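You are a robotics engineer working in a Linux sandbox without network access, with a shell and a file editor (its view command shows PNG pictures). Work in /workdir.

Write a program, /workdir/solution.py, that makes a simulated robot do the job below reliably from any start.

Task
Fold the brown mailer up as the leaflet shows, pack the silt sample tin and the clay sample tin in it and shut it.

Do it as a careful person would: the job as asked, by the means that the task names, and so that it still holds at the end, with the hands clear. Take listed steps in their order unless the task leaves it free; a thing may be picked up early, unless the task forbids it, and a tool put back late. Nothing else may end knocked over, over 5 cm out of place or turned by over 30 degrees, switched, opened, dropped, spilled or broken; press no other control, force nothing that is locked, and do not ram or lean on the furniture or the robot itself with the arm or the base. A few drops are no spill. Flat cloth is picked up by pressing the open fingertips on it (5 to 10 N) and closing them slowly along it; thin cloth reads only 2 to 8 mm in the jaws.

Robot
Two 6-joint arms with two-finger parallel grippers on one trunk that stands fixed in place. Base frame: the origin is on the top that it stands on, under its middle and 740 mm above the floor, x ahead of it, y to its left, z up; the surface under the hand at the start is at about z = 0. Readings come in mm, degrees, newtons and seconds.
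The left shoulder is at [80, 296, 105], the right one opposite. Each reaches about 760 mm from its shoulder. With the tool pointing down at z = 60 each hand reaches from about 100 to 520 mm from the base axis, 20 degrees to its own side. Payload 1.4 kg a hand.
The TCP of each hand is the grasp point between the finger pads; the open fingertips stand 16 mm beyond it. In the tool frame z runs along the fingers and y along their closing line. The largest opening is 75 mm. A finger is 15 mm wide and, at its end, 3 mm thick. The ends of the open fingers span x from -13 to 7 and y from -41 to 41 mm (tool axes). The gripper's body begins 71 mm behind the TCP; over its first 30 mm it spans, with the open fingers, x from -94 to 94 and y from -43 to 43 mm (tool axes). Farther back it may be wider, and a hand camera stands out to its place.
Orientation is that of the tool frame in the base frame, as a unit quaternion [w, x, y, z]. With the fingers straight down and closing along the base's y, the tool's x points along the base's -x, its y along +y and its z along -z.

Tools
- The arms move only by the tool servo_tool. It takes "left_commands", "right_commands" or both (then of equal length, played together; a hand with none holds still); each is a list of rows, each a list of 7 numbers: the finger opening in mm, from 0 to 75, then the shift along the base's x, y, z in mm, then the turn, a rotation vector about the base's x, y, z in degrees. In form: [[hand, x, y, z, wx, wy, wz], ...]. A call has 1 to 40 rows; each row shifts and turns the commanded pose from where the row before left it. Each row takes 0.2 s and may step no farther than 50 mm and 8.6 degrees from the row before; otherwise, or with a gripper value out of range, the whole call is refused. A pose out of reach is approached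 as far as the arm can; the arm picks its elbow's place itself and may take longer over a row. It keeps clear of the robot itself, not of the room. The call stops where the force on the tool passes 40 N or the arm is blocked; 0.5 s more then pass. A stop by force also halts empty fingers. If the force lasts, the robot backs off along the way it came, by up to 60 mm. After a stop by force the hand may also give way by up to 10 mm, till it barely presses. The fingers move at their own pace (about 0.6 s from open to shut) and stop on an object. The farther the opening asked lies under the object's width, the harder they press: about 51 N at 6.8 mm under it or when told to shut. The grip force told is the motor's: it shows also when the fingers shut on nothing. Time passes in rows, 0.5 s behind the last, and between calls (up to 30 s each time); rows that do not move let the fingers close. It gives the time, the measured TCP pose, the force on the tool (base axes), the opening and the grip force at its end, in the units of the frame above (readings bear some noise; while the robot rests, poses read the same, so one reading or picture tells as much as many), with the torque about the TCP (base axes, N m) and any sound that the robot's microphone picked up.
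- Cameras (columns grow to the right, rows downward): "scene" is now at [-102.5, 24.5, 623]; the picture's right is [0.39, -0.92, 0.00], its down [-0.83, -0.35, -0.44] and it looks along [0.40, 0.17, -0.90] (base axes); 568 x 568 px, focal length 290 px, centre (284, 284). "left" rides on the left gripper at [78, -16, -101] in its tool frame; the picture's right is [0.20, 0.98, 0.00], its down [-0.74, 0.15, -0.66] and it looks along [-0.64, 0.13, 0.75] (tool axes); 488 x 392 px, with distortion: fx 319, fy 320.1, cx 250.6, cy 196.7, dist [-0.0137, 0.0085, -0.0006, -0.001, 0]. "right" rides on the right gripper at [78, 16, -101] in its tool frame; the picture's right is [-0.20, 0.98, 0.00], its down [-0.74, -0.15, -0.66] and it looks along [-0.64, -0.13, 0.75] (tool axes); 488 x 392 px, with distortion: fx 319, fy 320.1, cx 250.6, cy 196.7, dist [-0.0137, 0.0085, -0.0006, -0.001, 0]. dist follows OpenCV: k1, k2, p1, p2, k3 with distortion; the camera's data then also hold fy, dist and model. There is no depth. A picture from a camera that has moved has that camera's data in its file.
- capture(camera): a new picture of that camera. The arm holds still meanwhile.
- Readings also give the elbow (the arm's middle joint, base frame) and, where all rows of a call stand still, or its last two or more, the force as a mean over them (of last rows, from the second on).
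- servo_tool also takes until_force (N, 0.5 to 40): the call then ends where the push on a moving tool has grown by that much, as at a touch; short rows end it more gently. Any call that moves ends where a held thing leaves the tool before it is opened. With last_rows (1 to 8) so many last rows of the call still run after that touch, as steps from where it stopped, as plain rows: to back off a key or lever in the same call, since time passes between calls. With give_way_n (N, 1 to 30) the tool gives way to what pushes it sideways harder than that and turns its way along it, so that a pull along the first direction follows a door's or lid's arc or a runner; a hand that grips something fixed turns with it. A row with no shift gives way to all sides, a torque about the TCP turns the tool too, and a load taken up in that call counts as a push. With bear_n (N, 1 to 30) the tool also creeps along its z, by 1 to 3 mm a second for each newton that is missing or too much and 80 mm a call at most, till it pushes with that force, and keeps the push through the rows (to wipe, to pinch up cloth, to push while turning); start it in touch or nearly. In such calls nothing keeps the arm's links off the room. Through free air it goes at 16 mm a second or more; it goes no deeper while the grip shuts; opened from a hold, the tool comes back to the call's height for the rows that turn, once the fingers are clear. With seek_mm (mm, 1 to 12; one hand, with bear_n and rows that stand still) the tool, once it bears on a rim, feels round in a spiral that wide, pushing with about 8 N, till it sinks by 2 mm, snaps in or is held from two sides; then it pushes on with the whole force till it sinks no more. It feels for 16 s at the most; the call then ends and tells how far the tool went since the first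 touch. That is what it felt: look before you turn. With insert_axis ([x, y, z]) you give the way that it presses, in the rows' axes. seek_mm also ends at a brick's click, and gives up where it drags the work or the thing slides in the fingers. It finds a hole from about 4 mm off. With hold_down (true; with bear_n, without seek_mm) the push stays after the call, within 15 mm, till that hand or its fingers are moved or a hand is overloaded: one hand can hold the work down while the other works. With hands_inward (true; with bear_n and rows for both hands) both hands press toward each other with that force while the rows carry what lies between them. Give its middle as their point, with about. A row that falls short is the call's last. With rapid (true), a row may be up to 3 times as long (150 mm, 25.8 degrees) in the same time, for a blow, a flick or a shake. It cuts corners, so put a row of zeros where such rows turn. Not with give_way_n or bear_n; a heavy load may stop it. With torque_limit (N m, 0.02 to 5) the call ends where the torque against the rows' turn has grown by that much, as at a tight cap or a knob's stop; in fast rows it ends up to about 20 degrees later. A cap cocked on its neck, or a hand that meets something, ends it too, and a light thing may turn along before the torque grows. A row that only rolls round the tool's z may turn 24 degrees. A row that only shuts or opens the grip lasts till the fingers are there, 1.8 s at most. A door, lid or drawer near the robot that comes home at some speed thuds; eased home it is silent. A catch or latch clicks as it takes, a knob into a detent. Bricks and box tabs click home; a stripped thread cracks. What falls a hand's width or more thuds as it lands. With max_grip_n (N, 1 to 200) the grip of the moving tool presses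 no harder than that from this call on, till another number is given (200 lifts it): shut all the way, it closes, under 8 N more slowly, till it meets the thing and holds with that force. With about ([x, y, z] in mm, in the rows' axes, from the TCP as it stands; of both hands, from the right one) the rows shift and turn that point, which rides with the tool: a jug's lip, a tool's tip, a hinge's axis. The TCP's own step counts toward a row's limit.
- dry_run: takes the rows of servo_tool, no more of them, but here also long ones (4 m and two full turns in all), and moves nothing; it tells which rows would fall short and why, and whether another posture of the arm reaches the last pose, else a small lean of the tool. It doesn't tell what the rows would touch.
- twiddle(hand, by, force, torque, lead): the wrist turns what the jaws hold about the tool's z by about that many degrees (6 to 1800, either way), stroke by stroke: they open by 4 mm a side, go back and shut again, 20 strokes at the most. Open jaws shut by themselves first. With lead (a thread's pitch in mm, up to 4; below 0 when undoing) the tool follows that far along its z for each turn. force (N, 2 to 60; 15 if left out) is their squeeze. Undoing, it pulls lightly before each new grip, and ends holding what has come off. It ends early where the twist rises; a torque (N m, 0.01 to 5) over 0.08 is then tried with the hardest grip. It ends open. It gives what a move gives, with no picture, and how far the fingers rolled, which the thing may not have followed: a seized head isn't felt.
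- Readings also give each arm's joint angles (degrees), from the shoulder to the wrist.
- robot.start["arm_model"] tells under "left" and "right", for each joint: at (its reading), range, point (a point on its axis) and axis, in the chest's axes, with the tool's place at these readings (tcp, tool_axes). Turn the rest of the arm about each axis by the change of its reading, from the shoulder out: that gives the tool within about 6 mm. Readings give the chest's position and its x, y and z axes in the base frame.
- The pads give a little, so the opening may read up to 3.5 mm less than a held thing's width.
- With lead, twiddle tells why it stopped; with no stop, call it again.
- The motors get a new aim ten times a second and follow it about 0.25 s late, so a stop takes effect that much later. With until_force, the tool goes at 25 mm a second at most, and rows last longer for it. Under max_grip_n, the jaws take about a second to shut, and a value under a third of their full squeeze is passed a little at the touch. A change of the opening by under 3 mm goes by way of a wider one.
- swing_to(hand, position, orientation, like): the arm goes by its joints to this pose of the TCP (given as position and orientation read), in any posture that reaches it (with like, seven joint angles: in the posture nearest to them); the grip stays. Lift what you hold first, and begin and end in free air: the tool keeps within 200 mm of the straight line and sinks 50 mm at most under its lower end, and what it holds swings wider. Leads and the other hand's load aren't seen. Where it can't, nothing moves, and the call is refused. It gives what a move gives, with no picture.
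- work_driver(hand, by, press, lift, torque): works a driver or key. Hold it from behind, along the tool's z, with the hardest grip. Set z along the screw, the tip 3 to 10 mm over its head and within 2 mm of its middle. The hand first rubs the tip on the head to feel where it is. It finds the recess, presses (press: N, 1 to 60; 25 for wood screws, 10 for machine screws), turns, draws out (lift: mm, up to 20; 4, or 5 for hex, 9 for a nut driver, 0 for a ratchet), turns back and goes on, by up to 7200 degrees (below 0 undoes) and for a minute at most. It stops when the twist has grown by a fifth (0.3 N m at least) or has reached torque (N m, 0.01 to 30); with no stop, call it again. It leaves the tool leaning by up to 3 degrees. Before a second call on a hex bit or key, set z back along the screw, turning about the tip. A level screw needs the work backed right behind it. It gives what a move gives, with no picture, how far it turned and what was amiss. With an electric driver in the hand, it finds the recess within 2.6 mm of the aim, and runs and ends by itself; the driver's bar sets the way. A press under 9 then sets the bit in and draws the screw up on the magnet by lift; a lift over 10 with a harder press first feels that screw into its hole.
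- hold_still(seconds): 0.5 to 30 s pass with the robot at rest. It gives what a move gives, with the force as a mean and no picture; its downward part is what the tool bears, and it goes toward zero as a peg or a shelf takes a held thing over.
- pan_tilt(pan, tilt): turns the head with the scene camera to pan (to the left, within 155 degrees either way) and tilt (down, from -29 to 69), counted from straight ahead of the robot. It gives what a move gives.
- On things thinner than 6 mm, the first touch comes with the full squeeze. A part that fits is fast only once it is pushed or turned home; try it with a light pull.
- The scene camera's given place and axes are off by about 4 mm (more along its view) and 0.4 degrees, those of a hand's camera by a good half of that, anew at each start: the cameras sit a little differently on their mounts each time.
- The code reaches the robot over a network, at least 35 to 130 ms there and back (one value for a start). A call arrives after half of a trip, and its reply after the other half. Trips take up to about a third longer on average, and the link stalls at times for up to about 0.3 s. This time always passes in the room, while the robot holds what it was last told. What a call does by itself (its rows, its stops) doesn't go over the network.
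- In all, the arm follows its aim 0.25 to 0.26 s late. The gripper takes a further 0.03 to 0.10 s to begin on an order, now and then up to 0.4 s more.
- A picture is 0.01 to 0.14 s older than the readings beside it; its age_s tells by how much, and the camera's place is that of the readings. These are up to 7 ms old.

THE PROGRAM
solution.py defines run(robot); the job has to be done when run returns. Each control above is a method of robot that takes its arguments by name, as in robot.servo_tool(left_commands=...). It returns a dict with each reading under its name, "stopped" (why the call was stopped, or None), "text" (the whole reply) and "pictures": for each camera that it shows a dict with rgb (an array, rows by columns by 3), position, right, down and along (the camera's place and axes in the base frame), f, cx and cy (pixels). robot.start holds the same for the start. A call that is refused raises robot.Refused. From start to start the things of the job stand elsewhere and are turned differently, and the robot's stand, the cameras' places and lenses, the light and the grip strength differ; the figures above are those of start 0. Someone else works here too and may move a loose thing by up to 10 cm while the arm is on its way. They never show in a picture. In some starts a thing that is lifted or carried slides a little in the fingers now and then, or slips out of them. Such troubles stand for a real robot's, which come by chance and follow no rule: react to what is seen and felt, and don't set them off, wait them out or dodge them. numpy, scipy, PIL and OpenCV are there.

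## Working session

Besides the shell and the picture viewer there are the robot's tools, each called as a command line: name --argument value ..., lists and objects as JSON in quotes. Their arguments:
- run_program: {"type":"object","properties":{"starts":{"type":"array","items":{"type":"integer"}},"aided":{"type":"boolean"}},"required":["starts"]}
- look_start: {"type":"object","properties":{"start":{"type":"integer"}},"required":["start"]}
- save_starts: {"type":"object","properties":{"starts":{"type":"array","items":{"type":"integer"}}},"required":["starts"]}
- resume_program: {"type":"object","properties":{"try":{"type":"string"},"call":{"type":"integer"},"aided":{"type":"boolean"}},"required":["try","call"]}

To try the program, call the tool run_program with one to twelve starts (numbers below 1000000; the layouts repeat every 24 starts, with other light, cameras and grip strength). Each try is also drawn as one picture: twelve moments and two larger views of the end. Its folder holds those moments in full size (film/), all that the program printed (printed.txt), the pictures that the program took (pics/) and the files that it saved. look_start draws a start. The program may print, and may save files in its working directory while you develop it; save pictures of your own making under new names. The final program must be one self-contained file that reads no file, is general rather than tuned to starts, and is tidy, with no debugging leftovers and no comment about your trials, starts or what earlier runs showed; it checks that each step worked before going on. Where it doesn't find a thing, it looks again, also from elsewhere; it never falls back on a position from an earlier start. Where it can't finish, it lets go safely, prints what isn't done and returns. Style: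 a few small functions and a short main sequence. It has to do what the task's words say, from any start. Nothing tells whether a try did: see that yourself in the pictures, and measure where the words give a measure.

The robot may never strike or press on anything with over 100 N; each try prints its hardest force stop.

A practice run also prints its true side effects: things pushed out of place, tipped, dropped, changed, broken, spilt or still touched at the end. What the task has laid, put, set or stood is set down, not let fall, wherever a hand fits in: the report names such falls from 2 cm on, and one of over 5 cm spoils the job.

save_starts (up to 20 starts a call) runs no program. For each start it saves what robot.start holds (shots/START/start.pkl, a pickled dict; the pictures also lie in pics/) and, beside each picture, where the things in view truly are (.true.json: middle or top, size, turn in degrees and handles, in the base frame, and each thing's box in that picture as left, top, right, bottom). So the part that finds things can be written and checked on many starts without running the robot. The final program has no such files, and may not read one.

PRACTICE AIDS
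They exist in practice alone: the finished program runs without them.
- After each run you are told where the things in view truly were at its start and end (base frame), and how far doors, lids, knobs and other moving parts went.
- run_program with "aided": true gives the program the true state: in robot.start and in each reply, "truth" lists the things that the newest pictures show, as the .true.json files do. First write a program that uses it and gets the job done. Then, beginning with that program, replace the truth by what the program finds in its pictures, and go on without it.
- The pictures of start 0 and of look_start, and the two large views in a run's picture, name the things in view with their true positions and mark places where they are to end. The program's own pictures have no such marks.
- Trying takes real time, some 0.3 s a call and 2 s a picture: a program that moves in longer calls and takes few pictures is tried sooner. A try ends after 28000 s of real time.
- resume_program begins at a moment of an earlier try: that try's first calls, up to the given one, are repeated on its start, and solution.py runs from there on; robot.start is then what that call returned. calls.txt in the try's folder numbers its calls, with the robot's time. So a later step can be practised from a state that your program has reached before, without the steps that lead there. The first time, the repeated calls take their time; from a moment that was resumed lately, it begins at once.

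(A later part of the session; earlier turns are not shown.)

```bash
cd /workdir; wc -l src/*.py; cat src/g_strokes.py
```

```text
  207 src/a_geometry.py
  105 src/b_things.py
  267 src/c_vision.py
  215 src/d_rig.py
  217 src/e_room.py
  463 src/f_blank.py
  243 src/g_strokes.py
  354 src/h_steps.py
 2071 total
# ---------------------------------------------------------------- strokes, for the right hand in the mailer's frame

def spoke(out, angle):
    """The direction from a crease along a panel that lay towards the bearing out and is now folded up by the angle."""
    return heading(out) * np.cos(np.radians(angle)) + Z * np.sin(np.radians(angle))


def behind_lid(u, radius, angle, off=4):
    """A place just outside the back wall and lid when they stand at the angle."""
    return vec(u, 54, 1.5) + spoke(90, angle) * radius + spoke(90, angle - 90) * off


def prise_ways(crease, out, length, roll, squeeze, tilt, end):
    """From the table the fingertips press into a panel's edge and rise, so that friction takes the edge along."""
    def at(angle, sink, push):
        return Way(crease + spoke(out, angle) * length + heading(out) * 2.5 - Z * sink, aim(out, 1 - tilt * angle, roll),
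                   0, push, 2, .2)
    return [at(0, 0, (0, 0, 0)).moved(heading(out) * 7), at(0, 2, -squeeze * heading(out))] + [
        at(t, .5, 3 * spoke(out, t + 90) - squeeze * spoke(out, t)) for t in (8, 14, *range(20, end + 1, 5))]


def lid_lift_ways():
    """Lifts the lid and back wall by the rear edge of the raised wing, and holds them past upright."""
    def axes(t):
        return rot(Y, np.interp(t, [0, 45], [12, 25])) @ aim(80, np.interp(t, [0, 45], [8, 0]), 180)

    def edge(t, radius, drop):
        return vec(98, 54, -drop) + spoke(90, t) * radius + spoke(90, t + 90) * 7

    def inwards(t):
        return -.3 * X - .95 * spoke(90, t)
    ways = [Way(edge(0, 159, 7) + Z * z, axes(0), step=step) for z, step in ((45, 15), (10, 15), (0, 6))]
    ways += [Way(edge(0, 146, 6), axes(0), 0, 5 * inwards(0), 3, .2)]
    ways += [Way(edge(t, 140, drop) + Y * 5, axes(t), 0, push * inwards(t) + 1.3 * spoke(90, t + 90) + Z * 2 * (t < 60), 4, .2)
             for t, push, drop in ((8, 4, 6), (18, 4, 6), (30, 3.6, 6), (42, 2.4, 6), (55, 1.2, 7), (70, 0, 11), (85, 0, 18))]
    return ways + [Way(behind_lid(93, 118, 100, 2), axes(100), 0, 2 * spoke(90, 190), stay=10)] + [
        Way(behind_lid(*place), axes(100), step=10) for place in ((98, 122, 80), (98, 125, 65), (145, 125, 65))]


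def lid_scoop_ways(start):
    """Reaches in from the side under the lid, which is raised to the start angle, and holds it past upright."""
    def at(t, u=60, push=2.2, **more):
        axes = aim(*(np.interp(t, [10, 97], ends) for ends in ((-9, 30), (49, 58), (-85, -110))))
        tip = behind_lid(u, 116, t, np.interp(t, [40, 97], [14, 4]))
        return Way(np.maximum(tip, (0, 0, 5)), axes, 0, push * spoke(90, t + 90), **more)
    beside = at(start - 7, 140, 0, step=12)
    return [beside.moved(Z * 40), beside, at(start - 7, push=0), *(at(t) for t in np.linspace(start, 97, 7)[:-1]),
            at(97, stay=10), at(75, push=0, step=10), at(42, push=0, step=10), at(42, 145, 0, step=12)]


def front_ways():
    """Gets under the front wall, which is prised up a little, takes it over and presses it down inside.

    The fingers rise faster than the wall's edge, which would jam if it had to slide up them."""
    crease, length = vec(-25, -54, 0), 54.5

    def lean(t):
        return np.interp(t, [22, 70, 110], [5, 12, 30])

    def axes(t):
        return aim(-90, lean(t), 90)

    def under(t, drop):
        return crease + spoke(-90, t) * length - Z * (drop - 1) - Y * (2.6 + drop * np.tan(np.radians(10 - lean(t))))

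    def behind(t, radius):
        return crease + Z * 1.5 + spoke(-90, t) * radius + spoke(-90, t - 90) * 3.7
    ways = [Way(crease + vec(0, -length - 12, 1), axes(0)), Way(under(22, 20), axes(22), 0, Y * 6, 3, .2)]
    ways += [Way(under(t, drop), axes(t), 0, 3 * spoke(-90, t + 90) - push * spoke(-90, t), 3, .2)
             for t, drop, push in ((36, 18, 9), (52, 15.5, 7), (70, 13, 3.6))]
    ways += [Way(behind(t, radius), axes(t), 0, push * spoke(-90, t + 90), 4, .2)
             for t, radius, push in ((92, 42, 4), (120, 40, 5), (140, 38, 8))]
    upright = aim(-90, 15, 90)
    ways += [Way(behind(115, 44), upright, step=4), Way(behind(125, 44), upright, step=4)]
    ways += [Way(behind(t, 44), upright, 0, push * spoke(-90, t + 90), 2, stay)
             for t, push, stay in ((135, 4, .2), (140, 8, .2), (145, 14, .2), (150, 20, .2), (152, 26, 15))]
    return ways + [Way(behind(t, radius), upright) for t, radius in ((140, 48), (120, 48), (100, 48), (90, 75))]


def back_ways(start):
    """Takes the lid from the start angle far over the base, so that the back wall springs back to upright."""
    def axes(t):
        return rot(Y, np.interp(t, [90, 130], [25, 18])) @ aim(85, np.interp(t, [46, 100], [3, 5]), 180)

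    def under(t, off):
        return behind_lid(76, 148, t, 0) + vec(0, off, -14)
    ways = [Way(under(start, 25) + (45, 0, 20), axes(0)), Way(under(start, 20), axes(0), step=12)]
    ways += [Way(under(t, 5), axes(t), 0, push * spoke(90, t + 90)) for t, push in ((start, 0), (65, 1.5), (85, 2.5))
             if t >= start]
    ways += [Way(behind_lid(u, radius, t), axes(t), 0, push * spoke(90, t + 90))
             for t, radius, u, push in ((100, 126, 71, 2.5), (120, 100, 61, 3), (128, 70, 56, 3), (131, 46, 56, 4))]
    ways += [Way(behind_lid(56, 46, 148), axes(148), 0, 9 * spoke(90, 238), 2, 12)]
    ways += [Way(behind_lid(u, radius, t, 5), axes(t), step=8)
             for t, radius, u in ((135, 50, 56), (122, 100, 66), (102, 126, 76), (78, 135, 79))]
    return ways + [Way(behind_lid(145, 135, 78), axes(72), step=15)]


def upright_ways(start):
    """Pushes the flap from behind till the back wall, which leans outwards at the start angle, is upright."""
    axes = aim(-10, 45, 10)
    first, last = (Way(behind_lid(50, 185, t), axes, step=15) for t in (start - 11, 80))
    return [first.moved((45, 0, 45)), first, Way(behind_lid(50, 185, 93), axes, step=9, stay=1.4), last,
            last.moved((110, 0, 20), step=25)]


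def ear_ways(wall, angles, stay, *keys):
    """Pushes an ear through the angles, and leaves it. Meanwhile the hand goes through the keys: azimuth, lean, roll
    and the fingertips' height. They start low and rise, or the wall would tip inwards and jam the ear on the card."""
    def at(t, off=4.5, push=0, **more):
        ear = Mailer({wall: 87, f'right {wall} ear': t}).panels[f'right {wall} ear']
        *turn, height = (np.interp(t, np.linspace(angles[0], angles[-1], len(keys)), values) for values in zip(*keys))
        return Way(ear.out(vec(119, (54 + height) * (1 if wall == 'back' else -1), 1.5 - off)), aim(*turn), 0, ear.R @ Z * push,
                   **more)
    beside, rest = at(angles[0], 15, step=10), angles[-1] * .57
    return ([beside.moved(beside.axes[:, 2] * -48), beside,
             *(at(t, push=2, step=5) for t in angles[:-1]), at(angles[-1], push=3, step=5, stay=stay)],
            [at((angles[-1] + rest) / 2, step=8), at(rest - 14, step=8), at(rest - 14, step=15).moved((8, 0, 34))])


BACK_EAR_OVER = ear_ways('back', (-46, -23, 0, 25, 50, 72, 95), 1.4,
                         (50, 20, -90, 10), (33, 31, -96, 9), (15, 42, -101, 15), (-2, 53, -107, 22))
BACK_EAR_HOME = ear_ways('back', (44, 66, 90, 113, 136, 158), 10, (-5, 50, 38, 20), (-25, 39, 82, 26))
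FRONT_EAR_HOME = ear_ways('front', (-50, -26, -2, 23, 48, 73, 98, 123, 147), 10,
                          (-54, 22, 55, 14), (-28, 24, 66, 20), (34, 42, 18, 29))


def pinched_turn(path, stay_at, stay):
    """Pinches a panel at the first of the path's places and axes, takes it along the path and lets it go."""
    ways = [Way(*place, stay=stay * (k == stay_at)) for k, place in enumerate(path)]
    first, last = ways[0], ways[-1]
    return [first.moved(first.axes[:, 2] * -58, gap=44), replace(first, gap=44, step=12), replace(first, stay=.8),
            *ways[1:], replace(last, gap=24, stay=.4), last.moved(last.axes[:, 2] * -58, gap=24, step=12)]


def wing_back_ways():
    """Flattens the wing that was prised up, as it would be in the side wall's way."""
    return pinched_turn([(vec(77, 54, 118) + heading(-t) * 20, aim(-t, 45, 0)) for t in (22, 3, -16, -35, -19, -3)], 3, 5)


def flap_ways():
    def at(t):
        return vec(54, 54, 56.4) + rot(X, -t / 10.8) @ Z * 104.7 + rot(X, t) @ Z * 24, rot(X, t) @ aim(0, 90, 0)
    return pinched_turn([at(t) for t in (*np.linspace(0, 108, 6), 65)], 5, 7)


def wing_ways():
    """One finger sweeps the wing round to the inside of the lid; then the jaws shut on both."""
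    axes = aim(0, 80, 0)

    def sweep(u, v, gap, push=(0, 0), **more):
        return Way(vec(u, v + gap / 2 + 1.5, 106), axes, gap, (*push, 0), **more)

    def squeeze(u, gap, **more):
        return Way(vec(u, 56 - gap / 2, 106), axes, gap, **more)
    return [sweep(150, 84, 54).moved(Z * 15), sweep(106, 84, 54, step=12),
            *(sweep(*place) for place in ((108, 50, 54, (0, -1.5)), (108, 34, 54, (0, -2.5)), (101, 21, 54, (-1, -2)),
                                          (89, 15, 54, (-2, -1)), (74, 19, 54, (-2, 0)), (63, 25, 42, (-2, 1)),
                                          (56, 30, 33, (-1, 1)))),
            squeeze(51, 24, push=-X, stay=.4), squeeze(49, 12, stay=8), squeeze(70, 36, step=8),
            squeeze(125, 44, step=8).moved(Z * 15)]


def front_grip(u, lean):
    """The jaws shut on the upright front wall."""
    return Way(vec(u, -54, 28), aim(0, lean, 0))


def tumble_ways(grip):
    """Rolls the mailer, held by the front wall, onto its side wall and back, which breaks that crease."""
    crease = vec(88.3, 0, 0)
    return [Way(crease + rot(Y, t) @ (grip.tip - crease), rot(Y, t) @ grip.axes, 0, -5 * Z, 8, 5 * (t == 62))
            for t in (*np.linspace(0, 62, 10)[1:], *np.linspace(62, 0, 8)[1:])]


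def lifting(u, z, side, lean, gap, push, step=6):
    """The inner finger is at u and z; the tool leans to the side and to the front."""
    axes = rot(Y, side) @ aim(-90, lean, 0)
    return Way(vec(u, -6, z) + axes[:, 1] * np.sign(axes[0, 1]) * gap / 2, axes, gap, vec(*push), step)


def astride(u, v, z, gap, push=0, step=4, stay=0):
    return Way(vec(u, v, z), aim(-90, 38, 0), gap, -push * Z, step, stay)


# The inner finger lifts the side wall and bends its lining over; from the top if the lining is bent already.
SIDE_UP = [lifting(*place) for place in (
    (213, 50, 22, 15, 0, (0, 0, 0)), (195, 28, 24, 15, 0, (0, 0, 0), 12), (170, 36, 30, 15, 0, (0, 0, 0)),
    (152, 55, 30, 26.5, 0, (-1, 0, 0)), (130, 68, 30, 38, 0, (-2, 0, 0)), (110, 76, 22.5, 38, 14, (-2, 0, 0)),
    (92, 82, 15, 38, 28, (-2, 0, 0)), (74, 82, 7.5, 38, 42, (-2, 0, 0)), (63, 72, 0, 38, 42, (-2, 0, -1)))]
SIDE_UP_AGAIN = [lifting(*place) for place in (
    (125, 95, 30, 38, 56, (0, 0, 0)), (88, 62, 30, 38, 56, (0, 0, 0), 10), (70, 62, 22, 38, 42, (-1, 0, 0)),
    (63, 56, 8, 38, 38, (-1, 0, -1)))]
# The jaws straddle the side wall, fold its lining down inside and close in on both.
LINING_DOWN = [astride(84, -6, 52, 42, 3, stay=.4), astride(82, -6, 36, 42, 3), astride(78, 0, 22, 40, 1),
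               astride(76, 0, 11, 38, stay=.4), astride(78, 0, 11, 27, step=10, stay=.8), astride(80, 0, 14, 21, step=10, stay=.8)]
SIDE_LEAVE = [astride(84, 0, 14, 30, stay=.8), astride(84, -26, 75, 30, step=12)]


def tab_ways(gap):
    """The jaws shut to the gap and draw the lining down, so that its tabs go into their slots."""
    return [astride(82, -2, 17, 15, step=10, stay=.8), astride(84, -4, 23, 12.5, step=10), astride(84, -4, 23, gap, stay=.8),
            astride(84, 3, 9, gap, step=2, stay=.4)]


# The open fingers push the shut mailer by its back wall towards the front.
SHOVE = [Way(vec(0, v, z), aim(-90, 0, 0), 60, step=10) for v, z in ((78, 90), (78, 22), (-10, 22), (5, 22), (5, 90))]


LID_VIEW = Way(vec(150, 0, 130), aim(-15, 20, 0), 75)


def down(angle):
    """The direction back along the lid, or the flap, when it has turned by the angle from upright."""
    return rot(X, angle) @ -Z


def on_lid(lid, pad, tilt, gap, push, stay=0):
    """The front finger is at the pad, counted from the flap's crease, and the other behind it; the tool tilts to the front."""
    return Way(vec(0, 54, 56.4) - 104.7 * down(lid) + pad + down(tilt + 90) * gap / 2,
               rot(X, tilt) @ aim(0, np.interp(lid, [20, 73], [40, 8]), 0), gap, push, stay=stay)


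def pressing(lid, tilt, gap, push, stay=0):
    """The rear finger presses on the lid."""
    return on_lid(lid, 24 * down(lid) + 1.5 * down(lid + 90) - down(tilt + 90) * gap, tilt, gap, -push * down(lid + 90), stay)


def tuck_ways(lid, flap):
    """From these angles on, one finger lies on the lid and the other keeps the flap folded under until it is well
    behind the front wall."""
    def fork(lid, flap, radius, gap, push, stay=0):
        pad = radius * down(lid + flap - 180) + 1.5 * down(lid + flap - 270)
        return on_lid(lid, pad, np.interp(lid, [22, 73, 79], [0, 42, 39]), gap, -push * Z, stay)
    lids = np.linspace(lid, 22 + .68 * lid, 4)
    ways = [fork(*key) for key in zip(lids, np.linspace(flap, 130, 4), (31, 29, 27, 26), (56, 47, 36, 24), (0, 3, 4, 2.5))]
    ways += [fork(t, 135, 26, 24, 2.5) for t in (35, 50, 62, 73) if t > lids[-1] + 2]
    return [ways[0].moved(Z * 35), *ways, fork(79, 135, 22, 24, 2.5, .6),
            pressing(79, 27, 28, 2, .4), pressing(79, 18, 40, 2, .4), pressing(81, 15, 60, 3, .4)]


LID_HOME = [pressing(92.5, 15, 60, 8, 20), pressing(90, 15, 60, 0).moved(Z * 8), pressing(90, 15, 60, 0).moved(Z * 70, step=12)]
```

```bash
cd /workdir; cat src/h_steps.py
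```

```text
# ---------------------------------------------------------------- the steps

def expect(job, angles):
    job.mailer = job.mailer.but(angles)


def check(job, panel, least, angles):
    """Looks which of the angles the panel is at, and makes sure that it is folded far enough."""
    job.look(**{panel: angles})
    if job.mailer[panel] < least:
        raise Trouble(f'the {panel} panel does not stay folded')


def play_stroke(job, hand, ways):
    job.approach(hand, ways[0])
    job.stroke(hand, ways[1:])


def pin_down(job, tip, axes, push):
    """The left hand presses the blank on the table."""
    pin = Way(tip, axes, 0, push).of('left')
    job.approach('left', pin.moved(Z * 45, push=(0, 0, 0)))
    job.rig.pin('left', *job.placed('left', [pin]))


def prise(job, ways):
    """Gives the shift with which the fingertips met the table."""
    job.approach('right', ways[0].moved(Z * 45))
    shift = job.rig.land('right', *job.placed('right', ways[:1]))
    job.stroke('right', ways[1:], shift)
    return shift


def prise_wing(job):
    """Raises the lid's right wing a little, to lift the lid by."""
    pin_down(job, vec(-48, 150, 3), aim(180, 19, -60), (6, 0, -22))
    ways = prise_ways(vec(77, 168, 0), 0, 43, -90, 10, .35, 50)
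    shift = prise(job, ways)
    job.stroke('right', [replace(ways[-1], push=(0, 0, 0), step=8).moved(X * 10), ways[0].moved(Z * 55, step=15)])
    job.lift('left')
    expect(job, {'right wing': 20})
    return shift * Z


def lift_lid(job):
    """Brings the back wall halfway up, with the lid."""
    if job.mailer['right wing']:
        job.look(**{'back': range(0, 80, 4), 'right wing': range(0, 61, 6)})
    if job.mailer['back'] < 8:
        expect(job, {'back': 0})
        lay_blank(job, leeway=1.7)
    shift = 0 if job.mailer['back'] or job.mailer['right wing'] > 12 else prise_wing(job)
    pin_down(job, vec(-48, 12, 3), aim(230, 23, -35), (2, 2.5, -19))
    ways = lid_scoop_ways(job.mailer['back']) if job.mailer['back'] else lid_lift_ways()
    job.approach('right', ways[0])
    job.stroke('right', ways[1:], shift)
    job.lift('left')
    job.park('right')
    expect(job, {'back': 45, 'right wing': 22})
    check(job, 'back', 33, range(0, 80, 4))


def slide_forward(job, goal=(225, -25, -89)):
    """Makes room in front of the blank. Of each hand one finger pushes the back wall's foot and the other keeps
    the base from tipping."""
    push = Way(vec(74, 29, 7), aim(20, 27, 0), 56)
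    clear = push.moved(Y * -11, step=12)
    for _ in range(3):
        if job.mailer['x'] > goal[0] - 12:
            return
        for hand in SIDE:
            job.approach(hand, clear.moved(Z * 40))
        for hand in SIDE:
            job.stroke(hand, [clear, push])
        poses = np.linspace(job.mailer.pose, goal, int(norm(job.mailer.misses(goal)) / 7) + 2)
        job.rig.play({hand: [(job.rig.command(hand, push.of(hand).placed(job.mailer.at(pose).frame)), push.gap)
                             for pose in poses] for hand in SIDE})
        job.mailer = job.mailer.at(goal).but({'back': 43})
        for hand in SIDE:
            job.stroke(hand, [clear, clear.moved((0, -4, 40), step=15)])
        job.park('right')
        job.look()
    raise Trouble('the blank does not slide forward')


def raise_front(job):
    slide_forward(job)
    pin_down(job, vec(-41, 28, 3), aim(135, 25, 60), (0, -5, -24))
    ways = prise_ways(vec(-25, -54, 0), -90, 54.5, 90, 17, .15, 40)
    while job.mailer['front'] < 20:
        shift = prise(job, ways)
        job.stroke('right', [replace(ways[-1], push=(0, 0, 0), step=8).moved((0, -16, 8)), ways[0].moved((0, -4, 35))])
        expect(job, {'front': job.mailer['front'] + 11})
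    job.look()
    expect(job, {'front': 19})
    job.stroke('right', front_ways(), shift * Z)
    job.lift('left', 75)
    job.park(*SIDE)
    expect(job, {'front': 91, 'left front ear': -33, 'right front ear': -33})
    job.look(front=range(0, 111, 10))
    if job.mailer['front'] < 70:
        expect(job, {'front': 19, 'left front ear': 0, 'right front ear': 0})
        raise Trouble('the front wall does not come up')


def take_hold(job, hand, u, lean):
    """Grips the front wall."""
    grip = front_grip(u, lean)
    for _ in range(3):
        off = 6 if job.mailer['back'] > 70 else 0
        above = grip.moved((22 * np.tan(np.radians(lean)), -off, 55), gap=56)
        job.approach(hand, above)
        job.stroke(hand, [grip.moved(-off * Y, gap=56, step=12), grip.moved(-Y, stay=1)])
        if 1 < job.rig.opening(hand) < 7:
            return grip
        job.let_go(hand, 56)
        job.park(hand)
    raise Trouble('the front wall is not felt in the fingers')


def carry(job, hand, grip, goal, push):
    """Slides the gripped mailer to the goal (x, y, yaw) and holds it down there."""
    job.mailer = job.mailer.at(goal)
    job.stroke(hand, [grip.moved(Z * 2, step=12), replace(grip, push=-push * Z)])
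    job.look()


def pose_for(hand, x, y, yaw):
    return (x, y, yaw) if hand == 'right' else (x, -y, -180 - yaw)


def release(job, holder):
    job.park(OTHER[holder])
    job.let_go(holder)
    job.park(holder)


def raise_back(job):
    carry(job, 'right', take_hold(job, 'right', 25, 0), (162, 10, -90), 5)
    release(job, 'right')
    job.look(back=range(30, 101, 5))
    pin_down(job, vec(-155, 10, 3), aim(180, 20, 90), (0, 2, -24))
    play_stroke(job, 'right', back_ways(min(job.mailer['back'], 80)))
    job.lift('left', 75)
    job.park(*SIDE)
    expect(job, {'back': 90, 'left back ear': -18, 'right back ear': -18})
    check(job, 'back', 80, range(30, 111, 5))


def straighten(job, hand):
    """Makes sure that the back wall is upright."""
    for _ in range(3):
        job.look(back=range(56, 101, 4))
        if job.mailer['back'] > 83:
            return
        play_stroke(job, hand, upright_ways(job.mailer['back']))
        expect(job, {'back': 88})
    raise Trouble('the back wall does not stay upright')


def push_ear(job, hand, pushing, leaving):
    play_stroke(job, hand, pushing)
    behind = norm(job.mailer.frame.into(job.rig.here(hand).tip)[:2] - pushing[-1].of(hand).tip[:2])
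    job.stroke(hand, leaving)
    if behind > 14:
        raise Trouble(f'a {hand} ear jams')


def fold_ears(job, hand):
    holder, back, front = OTHER[hand], f'{hand} back ear', f'{hand} front ear'
    grip = take_hold(job, holder, 40, 30)
    if job.mailer[back] < 40:
        carry(job, holder, grip, pose_for(hand, 182, 28, -92), 12)
        push_ear(job, hand, *BACK_EAR_OVER)
        expect(job, {back: 50})
        job.park(hand)
    carry(job, holder, grip, pose_for(hand, 224, 36, -92), 12)
    for ear, ways, angles in ((back, BACK_EAR_HOME, {back: 92, 'back': 74}), (front, FRONT_EAR_HOME, {front: 90})):
        if job.mailer[ear] < 80:
            push_ear(job, hand, *ways)
            expect(job, angles)
    straighten(job, hand)
    if job.mailer[f'{hand} wing'] > 10:
        play_stroke(job, hand, wing_back_ways())
        expect(job, {f'{hand} wing': -3})
    release(job, holder)
    for ear in (back, front):
        check(job, ear, 80, range(-45, 51, 12))


def is_locked(job, hand):
    """Whether both tabs of this side have been heard to click home."""
    return job.rig.clicks >= job.clicks_before.setdefault(hand, job.rig.clicks) + 2


def roll_side_in(job, hand):
    holder, wall, rim, lining = OTHER[hand], f'{hand} wall', f'{hand} rim', f'{hand} lining'
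    if job.mailer[wall] < 25 or not job.mailer.is_near(pose_for(hand, 215, 0, -62), (25, 25, 8)):
        grip = take_hold(job, hand, 25, 0)
        carry(job, hand, grip, pose_for(hand, 225, 0, -62), 5)
        if job.mailer[wall] < 25:
            job.stroke(hand, tumble_ways(grip))
            expect(job, {wall: 32})
        job.let_go(hand)
    ways = SIDE_UP_AGAIN if job.mailer[lining] else SIDE_UP
    job.approach(hand, ways[0])
    job.stroke(holder, [replace(take_hold(job, holder, 40, 30), push=-15 * Z)])
    play_stroke(job, hand, ways)
    expect(job, {wall: 52, rim: 55, lining: 63})
    job.stroke(hand, LINING_DOWN)
    for gap in (9, 8.2, 7.4, 6.6, 5.5):
        if not is_locked(job, hand):
            *ready, draw = tab_ways(gap)
            job.stroke(hand, ready)
            job.stroke(hand, [draw], until_force=28)
    job.rig.follow(hand, [job.rig.here(hand).moved(Z * 3, gap=0, stay=1)])
    job.stroke(hand, SIDE_LEAVE)
    if not is_locked(job, hand):
        raise Trouble(f'the {hand} side wall is not heard to lock')
    release(job, holder)


def lock_side(job, hand):
    try:
        if not is_locked(job, hand):
            roll_side_in(job, hand)
    finally:
        if is_locked(job, hand):
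            expect(job, {f'{hand} wall': 90, f'{hand} rim': 81, f'{hand} lining': 99})


def put_in(job, hand, u):
    """Sets the held tin down in the mailer at u."""
    entry = Way(vec(190, -10, 78), aim(0, 0, 0))
    down = Way(vec(-SIDE[hand] * u, -3, GRIP_HEIGHT + CARD), entry.axes)
    job.approach(hand, entry)
    if holds_tin(job, hand):
        job.stroke(hand, [down.moved(Z * 69, step=20)])
        set_down(job, hand, *job.placed(hand, [down]), 56)
        job.stroke(hand, [replace(entry, gap=56, step=25)])
    job.park(hand)


def loose_tins(job):
    return [foot for foot in job.tins if (np.abs(job.mailer.frame.into(foot)) > (70, 40, FAR)).any()]


def pack_tins(job):
    for _ in range(16):
        job.tins = loose_tins(job)
        job.look()
        search_tins(job, job.mailer.frame.p)
        loose = loose_tins(job)
        if not loose:
            job.tins = []
            return job.park(*SIDE)
        taking = job.best_of([option for hand in SIDE for option in grip_options(hand, loose[0])])
        first = job.mailer.frame.into(min(job.tins, key=lambda foot: norm(foot - job.mailer.frame.p)))[0]
        if not taking:
            move_aside(job, loose[0])
        elif pick_up(job, *taking):
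            put_in(job, taking[0], 28 * SIDE[taking[0]] if len(loose) == 2 else first - 56 * np.sign(first))
    raise Trouble('a sample tin does not stay in the fingers')


def fold_lid(job, hand):
    holder = OTHER[hand]
    carry(job, holder, take_hold(job, holder, 40, 30), pose_for(hand, 215, 45, -86), 12)
    for panel, ways, angle in (('flap', flap_ways(), 66), (f'{hand} wing', wing_ways(), 96)):
        if job.mailer[panel] < 45:
            play_stroke(job, hand, ways)
            expect(job, {panel: angle})
    release(job, holder)
    check(job, 'flap', 45, (0, 12))
    check(job, f'{hand} wing', 45, (0, 15, 30))


def read_lid(job):
    """Looks from the side at which angles the lid and its flap stand."""
    job.approach('right', LID_VIEW)
    picture = job.picture('right')
    tried = [job.mailer.but({'back': 90, 'lid': lid, 'flap': flap}) for lid in range(-10, 91, 5) for flap in range(15, 91, 15)]
    mailer = max(tried, key=lambda m: agreement(picture, m)[0])
    mailer = fit_outline(picture, mailer, {'x': 3, 'y': 3, 'z': 3, 'yaw': 2, 'lid': 4, 'flap': 8}, (12, 8, 5, 3))[0]
    expect(job, {name: mailer[name] for name in ('back', 'lid', 'flap')})
    return mailer['lid'], mailer['flap']


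def shut_lid(job):
    for least in (87, 88, 84):
        lid, flap = read_lid(job)
        if lid > least:
            return job.park('right')
        play_stroke(job, 'right', (tuck_ways(lid, flap) if lid < 68 else LID_HOME[-1:]) + LID_HOME)
        expect(job, {'lid': 90, 'flap': 90})
    raise Trouble('the lid does not stay shut')


def put_leaflet_back(job):
    if job.leaflet_home:
        if leaflet_distance(job.leaflet_home, job.mailer.place(EDGE_POINT, EDGE_PANEL)).min() < 30:
            play_stroke(job, 'right', SHOVE)
            job.mailer = job.mailer.at(job.mailer.pose - X * 70)
        slide_leaflet(job, job.leaflet_home)


STEPS = (('finding the blank', survey), ('learning the arms', learn_errors), ('moving the tins aside', clear_table),
         ('moving the leaflet aside', make_room), ('laying the blank ready', lay_blank),
         ('learning the arms there', learn_errors),
         ('lifting the lid', lift_lid), ('raising the front wall', raise_front), ('raising the back wall', raise_back),
         ('folding the right ears', fold_ears, 'right'), ('folding the left ears', fold_ears, 'left'),
         ('locking the right side', lock_side, 'right'), ('locking the left side', lock_side, 'left'),
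         ('packing the tins', pack_tins),
         ('folding the flap and right wing', fold_lid, 'right'), ('folding the left wing', fold_lid, 'left'),
         ('shutting the lid', shut_lid), ('putting the leaflet back', put_leaflet_back))


def withdraw(job):
    """Sets down or lets go whatever the hands are at, parks them and looks where the mailer has got to."""
    for hand in SIDE:
        with suppress(Trouble, job.rig.robot.Refused):
            if holds_tin(job, hand):
                here = job.rig.here(hand)
                job.rig.follow(hand, [here.moved(Z * (GRIP_HEIGHT - here.tip[2]))], until_force=10)
            if job.rig.here(hand).tip[2] < 170:
                job.let_go(hand, max(40, job.rig.gap[hand]))
    for hand in (*SIDE, *SIDE):
        with suppress(Trouble, job.rig.robot.Refused):
            job.park(hand)
    if job.mailer:
        with suppress(Trouble):
            job.look()


def persist(job, step, *arguments, tries=5):
    """Does a step, beginning it afresh when it goes wrong."""
    for left in reversed(range(tries)):
        try:
            return step(job, *arguments)
        except (Trouble, job.rig.robot.Refused, ValueError, IndexError) as trouble:
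            withdraw(job)
            if not left:
                raise Trouble(trouble) from None


def run(robot):
    job = Job(robot)
    for number, (_, *step) in enumerate(STEPS):
        try:
            persist(job, *step)
        except Trouble as trouble:
            print(f'Stopped because {trouble}. Not done:', ', '.join(name for name, *_ in STEPS[number:]))
            return
    print('The mailer is folded, packed and shut.')
```

```bash
cd /workdir; cat src/d_rig.py src/e_room.py
```

```text
# ---------------------------------------------------------------- the robot

@dataclass
class Way:
    """A waypoint: the place between the fingertips, the tool's axes, the opening, the force to push with,
    the length of the steps that lead there and the seconds to stay."""
    tip: np.ndarray
    axes: np.ndarray
    gap: float = 0
    push: tuple = (0, 0, 0)
    step: float = 6
    stay: float = 0

    def placed(self, frame):
        return replace(self, tip=frame.out(self.tip), axes=frame.R @ self.axes, push=frame.R @ self.push)

    def moved(self, shift, **changes):
        return replace(self, tip=self.tip + shift, **changes)

    def of(self, hand):
        """The right hand's waypoint, mirrored if it is for the left."""
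        if hand == 'right':
            return self
        flip = np.diag([-1., 1, 1])
        return replace(self, tip=flip @ self.tip, axes=flip @ self.axes * [1, -1, 1], push=flip @ self.push)


def between(start, end, gap, step):
    """Rows (frame, opening) that lead straight from one frame to another."""
    turn = to_rotvec(end.R @ start.R.T)
    count = max(1, int(np.ceil(max(norm(end.p - start.p) / step, norm(turn) / 7))))
    return [(Frame(start.p + (end.p - start.p) * k, from_rotvec(turn * k) @ start.R), gap)
            for k in np.arange(1, count + 1) / count]


def steps_from(last, rows):
    """Rows (frame, opening) as the shifts and turns that the robot takes."""
    frames = [last] + [frame for frame, _ in rows]
    return [np.r_[gap, b.p - a.p, to_rotvec(b.R @ a.R.T)].tolist() for a, (b, gap) in zip(frames, rows)]


def joint_rows(hand, postures, gap, is_tight):
    """Rows that lead by the joints from the first of these postures through the others, at half speed where it is tight."""
    rows = []
    for start, end in zip(postures, postures[1:]):
        for count in range(1, 200):
            tool = tool_frame(hand, np.linspace(start, end, count + 1))
            turns = to_rotvec(tool.R[1:] @ tool.R[:-1].transpose(0, 2, 1))
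            if norm(np.diff(tool.p, axis=0)).max() < 38 and norm(turns).max() < 8.2:
                break
        q = np.linspace(start, end, 2 * count + 1)[1:]
        tool = tool_frame(hand, q[is_tight(q) | (np.arange(len(q)) % 2 == 1)])
        rows += rows[-1:] + [(Frame(p, R), gap) for p, R in zip(tool.p, tool.R)]
    return rows


class Rig:
    """The robot as it truly stands and moves. Postures are joint angles as they are commanded and read."""

    def __init__(self, robot):
        self.robot, self.reading = robot, robot.start
        self.errors = {'left': ARM_ERROR_MEAN, 'right': ARM_ERROR_MEAN, 'scene': np.zeros(6)}
        self.sent = {hand: self.read(hand) for hand in SIDE}
        self.gap = dict.fromkeys(SIDE, 75.)
        self.lenses = {hand: Picture(robot.start['pictures'][hand]) for hand in SIDE}
        self.mounts = {hand: self.read(hand).inverse() @ self.lenses[hand].camera for hand in SIDE}
        self.astray = set(SIDE)  # hands whose command is known only from a reading
        self.touches = []  # hand, its reading and the true height of its fingertips
        self.clicks = 0

    def call(self, name, **arguments):
        reply = getattr(self.robot, name)(**arguments)
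        if 'clock' in reply:
            self.reading = reply
        self.clicks += reply['text'].count('click')
        return reply

    def read(self, hand):
        return Frame(vec(*self.reading[f'{hand}_position']),
                     Rotation.from_quat(np.roll(self.reading[f'{hand}_orientation'], -1)).as_matrix())

    def opening(self, hand):
        return self.reading[f'{hand}_finger_gap']

    def q(self, hand):
        return posture(hand, self.sent[hand].p, self.sent[hand].R)

    def here(self, hand):
        """The waypoint at which the hand truly is."""
        tool = true_tool(hand, self.read(hand), self.errors[hand])
        return Way(tool.out(TIP), tool.R, self.gap[hand])

    def centres(self, hand, q, gap):
        errors = self.errors[hand]
        return stand_error(hand, errors).out(ball_centres(hand, q + joint_errors(hand, q, errors), gap))

    def posture_for(self, hand, tip, axes):
        stand = stand_error(hand, self.errors[hand])
        q = true = posture(hand, stand.into(tip - axes @ TIP), stand.R.T @ axes)
        for _ in range(2):
            q = true - joint_errors(hand, q, self.errors[hand])
        return q

    def command(self, hand, way):
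        """The frame to send, which lies beyond the waypoint by as much as the joints give under the push."""
        q = self.posture_for(hand, way.tip, way.axes)
        if spare(q) < -2:
            raise Trouble(f'the {hand} hand cannot reach there')
        points, R, axes = chain(hand, q)
        torques = np.cross(axes, points[6] + R[5] @ TIP - points[:6]) @ way.push / 1000
        return tool_frame(hand, q + np.degrees(torques / STIFFNESS))

    def force(self, hand):
        """What the fingertips push with."""
        return -vec(*self.reading[f'{hand}_wrist_force'])

    def play(self, rows, **options):
        """Sends rows (frame, opening) by hand; a hand with fewer stays at its last. False if a touch ended them."""
        while any(rows.values()):
            count = min(40, max(map(len, rows.values())))
            meant = {hand: (rows.get(hand, []) + (rows.get(hand) or [(self.sent[hand], self.gap[hand])])[-1:] * count)
                     for hand in SIDE}
            commands = {f'{hand}_commands': steps_from(self.sent[hand], meant[hand][:count]) for hand in rows}
            for hand in rows:
                self.sent[hand], self.gap[hand] = meant[hand][count - 1]
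            reply = self.call('servo_tool', **commands, **options)
            stop = reply['stopped']
            if not stop and 'as far as the arm can' not in reply['text']:
                rows = {hand: part[count:] for hand, part in rows.items() if part[count:]}
                continue
            for hand in SIDE if stop else rows:
                self.sent[hand] = self.read(hand)
                self.astray.add(hand)
            if stop and 'held thing' in stop:
                done = int(re.search(r'row (\d+)', stop)[1])
                rows = {hand: between(self.sent[hand], *meant[hand][done - 1], 10) + rows.get(hand, [])[done:]
                        for hand in SIDE}
            elif stop and options:
                return False
            else:
                raise Trouble(stop or 'an arm fell short')
        return True

    def follow(self, hand, ways, **options):
        rows, last = [], self.sent[hand]
        for way in ways:
            frame = self.command(hand, way)
            rows += between(last, frame, way.gap, way.step)
            last = frame
            if way.stay < 2:
                rows += rows[-1:] * round(way.stay / .2)
            else:
                self.play({hand: rows})
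                self.call('hold_still', seconds=way.stay)
                rows = []
        return self.play({hand: rows}, **options)

    def first_blocked(self, hand, rows):
        """The posture of the first row that the robot says it would not get to; None if it gets to all."""
        rows = rows[::-(len(rows) // 40 + 1)][::-1]
        text = self.call('dry_run', **{f'{hand}_commands': steps_from(self.sent[hand], rows)})['text']
        for row in re.findall(r'\(row (\d+)', text):
            frame, _ = rows[int(row) - 1]
            return posture(hand, frame.p, frame.R)

    def realign(self, hand):
        """In free air: makes the command known again."""
        if hand in self.astray:
            frame = self.sent[hand]
            self.call('swing_to', hand=hand, position=frame.p.tolist(), like=self.reading[f'{hand}_joint angles'],
                      orientation=np.roll(Rotation.from_matrix(frame.R).as_quat(), 1).tolist())
            self.astray.remove(hand)

    def land(self, hand, way):
        """Feels for the surface at the waypoint and learns from its height. Gives the shift that takes the waypoint onto it."""
        way = replace(way, push=(0, 0, 0))
        above = way.moved(Z * 17, step=15)
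        self.follow(hand, [above])
        drift = (above.tip - self.here(hand).tip) * [.7, .7, 0]
        along, idle = way.axes[:, 2], self.force(hand)
        for height in (11, 6, 1.5, -3, -6, -9, -12):
            self.follow(hand, [way.moved(drift + (Z if height > 0 else -along) * height, step=3)])
            push = (self.force(hand) - idle) @ along
            if push > (7 if height > 0 else 4):
                surface = way.tip[2] - .05 * push
                high = self.here(hand).tip[2] - surface
                self.touches.append((hand, self.read(hand), surface))
                self.errors[hand] = self.errors[hand] - high / 2 * ARM_HEIGHT_ERROR
                return drift + Z * high / 2
            if height > 5:
                idle = self.force(hand)
        self.follow(hand, [way.moved(Z * 45, step=15)])
        raise NoWay('no surface is felt under the fingertips')

    def pin(self, hand, way):
        """Presses the fingertips on the card with the waypoint's force."""
        way = way.moved(self.land(hand, way))
        for _ in range(5):
            self.follow(hand, [way])
            missing = self.force(hand)[2] - way.push[2]
            if missing < 3:
                return
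            way = replace(way, tip=np.r_[self.here(hand).tip[:2], way.tip[2] - missing / 4])

    def picture(self, camera, leaflet=None, data=None):
        """A picture with the camera's true frame, and the frame that was read."""
        picture = Picture(data or self.call('capture', camera=camera)['pictures'][camera])
        read = picture.camera
        picture.camera = true_camera(camera, read, camera in SIDE and self.read(camera), self.errors)
        arms = [np.c_[self.centres(hand, posture(hand, self.read(hand).p, self.read(hand).R), self.opening(hand)),
                      BALL_RADIUS * 1.1 + 4] for hand in SIDE]
        picture.hide(np.concatenate([*arms, STAND]), leaflet)
        return picture, read


# ---------------------------------------------------------------- moving about

# Room to keep from the arm's own body, the other arm, the mailer, the table, the tins, the leaflet and the walls.
ROOM_IN_TRANSIT = vec(24, 18, 15, 20, 15, 25, 15)
HARDNESS = vec(2, 2, 1, 1, 1, 1, 2)
ROOM_AT_WORK = vec(6, 8, 3, 5, 8, 12, 3)
PARK, READY = vec(12, -15, 95, 72, 90, 0), vec(20, -28, 112, 70, 90, 0)
IS_FINGER = np.arange(len(BALL_LINK)) >= len(BALLS)
ELBOW_CORNERS = 38 * np.isin(BALL_RADIUS, (50, 42))  # how much farther than its balls the elbow may touch a wall
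HEADROOM = 560
FAR = 999.


def ball_gaps(centres, others, radii):
    squares = (centres ** 2).sum(-1)[..., None] + (others ** 2).sum(-1)[..., None, :]
    return (np.sqrt(np.maximum(squares - 2 * centres @ np.swapaxes(others, -1, -2), 0)) - radii).min(-1)


def body_gaps(centres):
    inner = BALL_LINK <= 1
    near = np.minimum(ball_gaps(centres, centres[..., inner, :], BALL_RADIUS[inner]), ball_gaps(centres, PLATES, 44))
    return np.minimum(np.where(BALL_LINK >= 3, near, FAR), ball_gaps(centres, STAND[:, :3], STAND[:, 3]))


def outwards(hand, points):
    """How far the points are to the hand's side, and half ahead of it."""
    return points @ heading(SIDE[hand] * vec(90, 45)).T


def cheapest_path(nodes, intrusion, tests):
    """From the first posture to the second; legs are tested as they come into question. Also its worst intrusion."""
    lengths = (np.abs(nodes[:, None] - nodes) * [8, 8, 6, 4, 4, 3]).max(2)
    costs, tested = lengths + 60, np.full(lengths.shape, np.nan)
    while True:
        spent = np.isfinite(tested).sum() > tests
        before, path = dijkstra(costs + spent * 1e6 * np.isnan(tested), indices=0, return_predecessors=True)[1], [1]
        while path[0]:
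            path.insert(0, before[path[0]])
        untested = [(a, b) for a, b in zip(path, path[1:]) if np.isnan(tested[a, b])]
        if not untested:
            return tested[path[:-1], path[1:]].max(), nodes[path]
        for a, b in untested:
            tested[a, b] = intrusion(np.linspace(nodes[a], nodes[b], int(lengths[a, b] / 16) + 3)).max()
            costs[a, b] += 150 * tested[a, b]


class Job:
    """What is known of the things on the table, and the motions that keep clear of them."""

    def __init__(self, robot):
        self.rig = Rig(robot)
        self.mailer = self.leaflet = self.leaflet_home = self.table = None
        self.tins = []
        self.span = dict.fromkeys(SIDE, (497, 535))  # how far to each side, and half ahead of it, there is surely no wall
        self.sightings, self.lies, self.barred = [], [], []
        self.clicks_before = {}
        self.trail = dict.fromkeys(SIDE, PARK[None])  # postures that each arm has lately come through
        self.random = np.random.default_rng(0)

    def gaps(self, hand, q, opening, alone=False):
        """The centres of the arm's balls, and how far each ball is from each kind of obstacle.

        Alone, the other arm counts as parked and the mailer as flat."""
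        other = OTHER[hand], PARK if alone else self.rig.q(OTHER[hand]), self.rig.gap[OTHER[hand]]
        read, true = ball_centres(hand, q, opening), self.rig.centres(hand, q, opening)
        gaps = np.full((*true.shape[:-1], 7), FAR)
        gaps[..., 0] = np.minimum(body_gaps(read), body_gaps(true) + 5)
        gaps[..., 1] = np.minimum(ball_gaps(read, ball_centres(*other), BALL_RADIUS),
                                  ball_gaps(true, self.rig.centres(*other), BALL_RADIUS) + 5)
        if self.mailer and not alone:
            gaps[..., 2] = self.mailer.distance(true)
        gaps[..., 3] = true[..., 2]
        if self.tins:
            gaps[..., 4] = ball_gaps(true, np.array(self.tins) + Z * 8, TIN_RADIUS + 2)
        if self.leaflet:
            gaps[..., 5] = leaflet_distance(self.leaflet, true)
        gaps[..., 6] = np.minimum((self.span[hand] - outwards(hand, true)).min(-1) - ELBOW_CORNERS, HEADROOM - true[..., 2])
        gaps[..., BALL_LINK == 0, :] = FAR
        return true, gaps - BALL_RADIUS[:, None]

    def ease(self, hand, tips, axes, opening=0, alone=False):
        """How much room the arm has to spare at these places; the fingers may touch what they work on."""
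        q = self.rig.posture_for(hand, tips, axes)
        ease = 3 * spare(q) - 6
        reached = ease > 0
        if reached.any():
            gaps = self.gaps(hand, q[reached], opening, alone)[1] - ROOM_AT_WORK
            gaps[:, IS_FINGER, 2:5] = FAR
            ease[reached] = np.minimum(ease[reached], gaps.min((1, 2)))
        return ease

    def best_of(self, options, alone=False):
        """Of options (hand, cost, equally many waypoints), the hand and waypoints with most room; None if none fits."""
        scored = []
        for hand in {option[0] for option in options}:
            own = [option for option in options if option[0] == hand]
            tips, axes = (np.array([[getattr(way, part) for way in ways] for *_, ways in own]) for part in ('tip', 'axes'))
            ease = self.ease(hand, tips, axes, own[0][2][0].gap, alone).min(1)
            scored += [(min(room, 25) - cost, hand, ways) for room, (_, cost, ways) in zip(ease, own) if room > 0]
        return max(scored, key=lambda s: s[0])[1:] if scored else None

    def vias(self, hand, start, goal, count):
        """Postures through which the arm might get round things."""
        vias = []
        for q in (start, goal):
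            tool = tool_frame(hand, q)
            shifts = (Z * 45, Z * 100, tool.R[:, 2] * -60, *heading(np.arange(0, 360, 60)) * 90 + Z * 30)
            vias += [posture(hand, tool.p + shift, tool.R) for shift in shifts]
            vias += [np.r_[READY[:4], q[4:]]]
        for along in (0, .5, 1):
            q = start + along * (goal - start)
            vias += [q + (READY - q) * [0, back, back, back, 0, 0] for back in (.3, .6, 1)]
        q = start + self.random.uniform(-.5, 1.5, (count, 1)).clip(0, 1) * (goal - start)
        far = self.random.random((count, 1)) ** 2
        q += (READY - q) * far * self.random.random((count, 6))
        vias = np.r_[vias, q + self.random.normal(size=(count, 6)) * [18, 12, 12, 20, 20, 30] * (.3 + far)]
        limit = np.maximum(np.abs(tool_frame(hand, np.array([start, goal])).p).max(0) + 20, (400, 400, 380))
        return vias[(spare(vias) > 4) & (np.abs(tool_frame(hand, vias).p) < limit).all(1)]

    def route(self, hand, goal, opening, blocked):
        """The postures of a short way to the goal that keeps clear of everything, and of the blocked postures."""
        start = self.rig.q(hand)
        end_centres, end_gaps = self.gaps(hand, np.array([start, goal]), opening)

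        def intrusion(q):
            centres, gaps = self.gaps(hand, q, opening)
            away = norm(centres[:, None] - end_centres)[..., None]
            wanted = np.minimum(ROOM_IN_TRANSIT, (end_gaps - 1.5 + .15 * away).min(1))
            return np.max([((wanted - gaps) * HARDNESS).max((1, 2)), 5 * (min(4, spare(start), spare(goal)) - spare(q)),
                           *(16 - np.abs(q - other).max(1) for other in blocked)], 0).clip(0)
        worst, path = FAR, np.array([start, goal])
        for count in (40, 80, 160, 240, 320):
            near = self.random.choice(path, count // 2) + self.random.normal(0, 6, (count // 2, 6))
            vias = np.r_[path[1:-1], near, self.vias(hand, start, goal, count)]
            found = cheapest_path(np.r_[[start, goal], vias[intrusion(vias) < 3]], intrusion, 3 * count)
            worst, path = min((worst, path), found, key=lambda f: f[0])
            if worst < 3:
                return path
        back = cheapest_path(np.r_[[start, goal, PARK], self.trail[hand]], intrusion, 200)
        worst, path = min((worst, path), back, key=lambda f: f[0])
        return path if worst < 12 else None

    def travel(self, hand, goal, gap=None):
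        gap = self.rig.gap[hand] if gap is None else gap
        opening, blocked = max(gap, self.rig.opening(hand)), []
        while spare(goal) > -2 and len(blocked) < 4:
            path = self.route(hand, goal, opening, blocked)
            if path is None:
                break
            rows = joint_rows(hand, path, gap, lambda q: self.gaps(hand, q, opening)[1][..., HARDNESS > 1].min((1, 2)) < 26)
            blocked.append(self.rig.first_blocked(hand, rows))
            if blocked[-1] is None:
                self.trail[hand] = np.r_[path[::-1], self.trail[hand]][:20]
                return self.rig.play({hand: rows})
        raise NoWay(f'no free way is found for the {hand} arm')

    def reach(self, hand, way):
        self.travel(hand, self.rig.posture_for(hand, way.tip, way.axes), way.gap)

    def park(self, *hands):
        for hand in hands:
            places = np.array([PARK, READY, READY + [-15, -12, 10, 0, 0, 0]])
            room = np.minimum(self.gaps(hand, places, 75)[1].min((1, 2)), 40)
            goal = places[room.argmax()]
            if np.abs(goal - self.rig.q(hand)).max() > 1:
                self.travel(hand, goal)
            self.rig.realign(hand)

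    def picture(self, camera):
        return self.rig.picture(camera, self.leaflet)[0]

    def look(self, **angles):
        """Finds where the mailer is now, and which of the given angles each named panel is at."""
        picture = self.picture('scene')

        def fitted(mailer):
            for name, tried in angles.items():
                mailer = search_angle(picture, mailer, name, tried)
            free = {'x': 10, 'y': 10, 'yaw': 5, **({'back': 4} if mailer['back'] > 10 else {})}
            return fit_outline(picture, mailer, free, (6, 4, 3, 2))
        mailer, _, share = fitted(self.mailer)
        if share < .7:
            other, _, other_share = fitted(search_pose(picture, self.mailer, 150, range(-40, 41, 5)))
            if other_share > share + .15 and agreement(picture, other)[0] > agreement(picture, mailer)[0]:
                mailer, share = other, other_share
        if share < .5:
            raise Trouble('the mailer is not made out')
        self.mailer = mailer if 'back' in angles else mailer.but({'back': self.mailer['back']})
        return share

    def placed(self, hand, ways):
        """The right hand's waypoints in the mailer's frame, made this hand's in the base frame."""
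        return [way.of(hand).placed(self.mailer.frame) for way in ways]

    def approach(self, hand, way):
        """Reaches a waypoint in the mailer's frame, and goes after the mailer if it is then seen elsewhere."""
        for _ in range(4):
            aimed, = self.placed(hand, [way])
            self.reach(hand, aimed)
            self.look()
            if norm(self.placed(hand, [way])[0].tip - aimed.tip) < 6:
                return
        raise Trouble('the mailer is not seen to stay in one place')

    def stroke(self, hand, ways, shift=0, **options):
        self.rig.follow(hand, [way.moved(shift) for way in self.placed(hand, ways)], **options)

    def lift(self, hand, height=45):
        here = self.rig.here(hand)
        self.rig.follow(hand, [here.moved(Z * 5, step=15), here.moved(Z * height, step=25)])

    def let_go(self, hand, gap=40):
        here = self.rig.here(hand)
        self.rig.follow(hand, [replace(here, step=15), replace(here, gap=gap, stay=.4),
                               here.moved(Z * 40 - here.axes[:, 2] * 30, gap=gap, step=15)])
```

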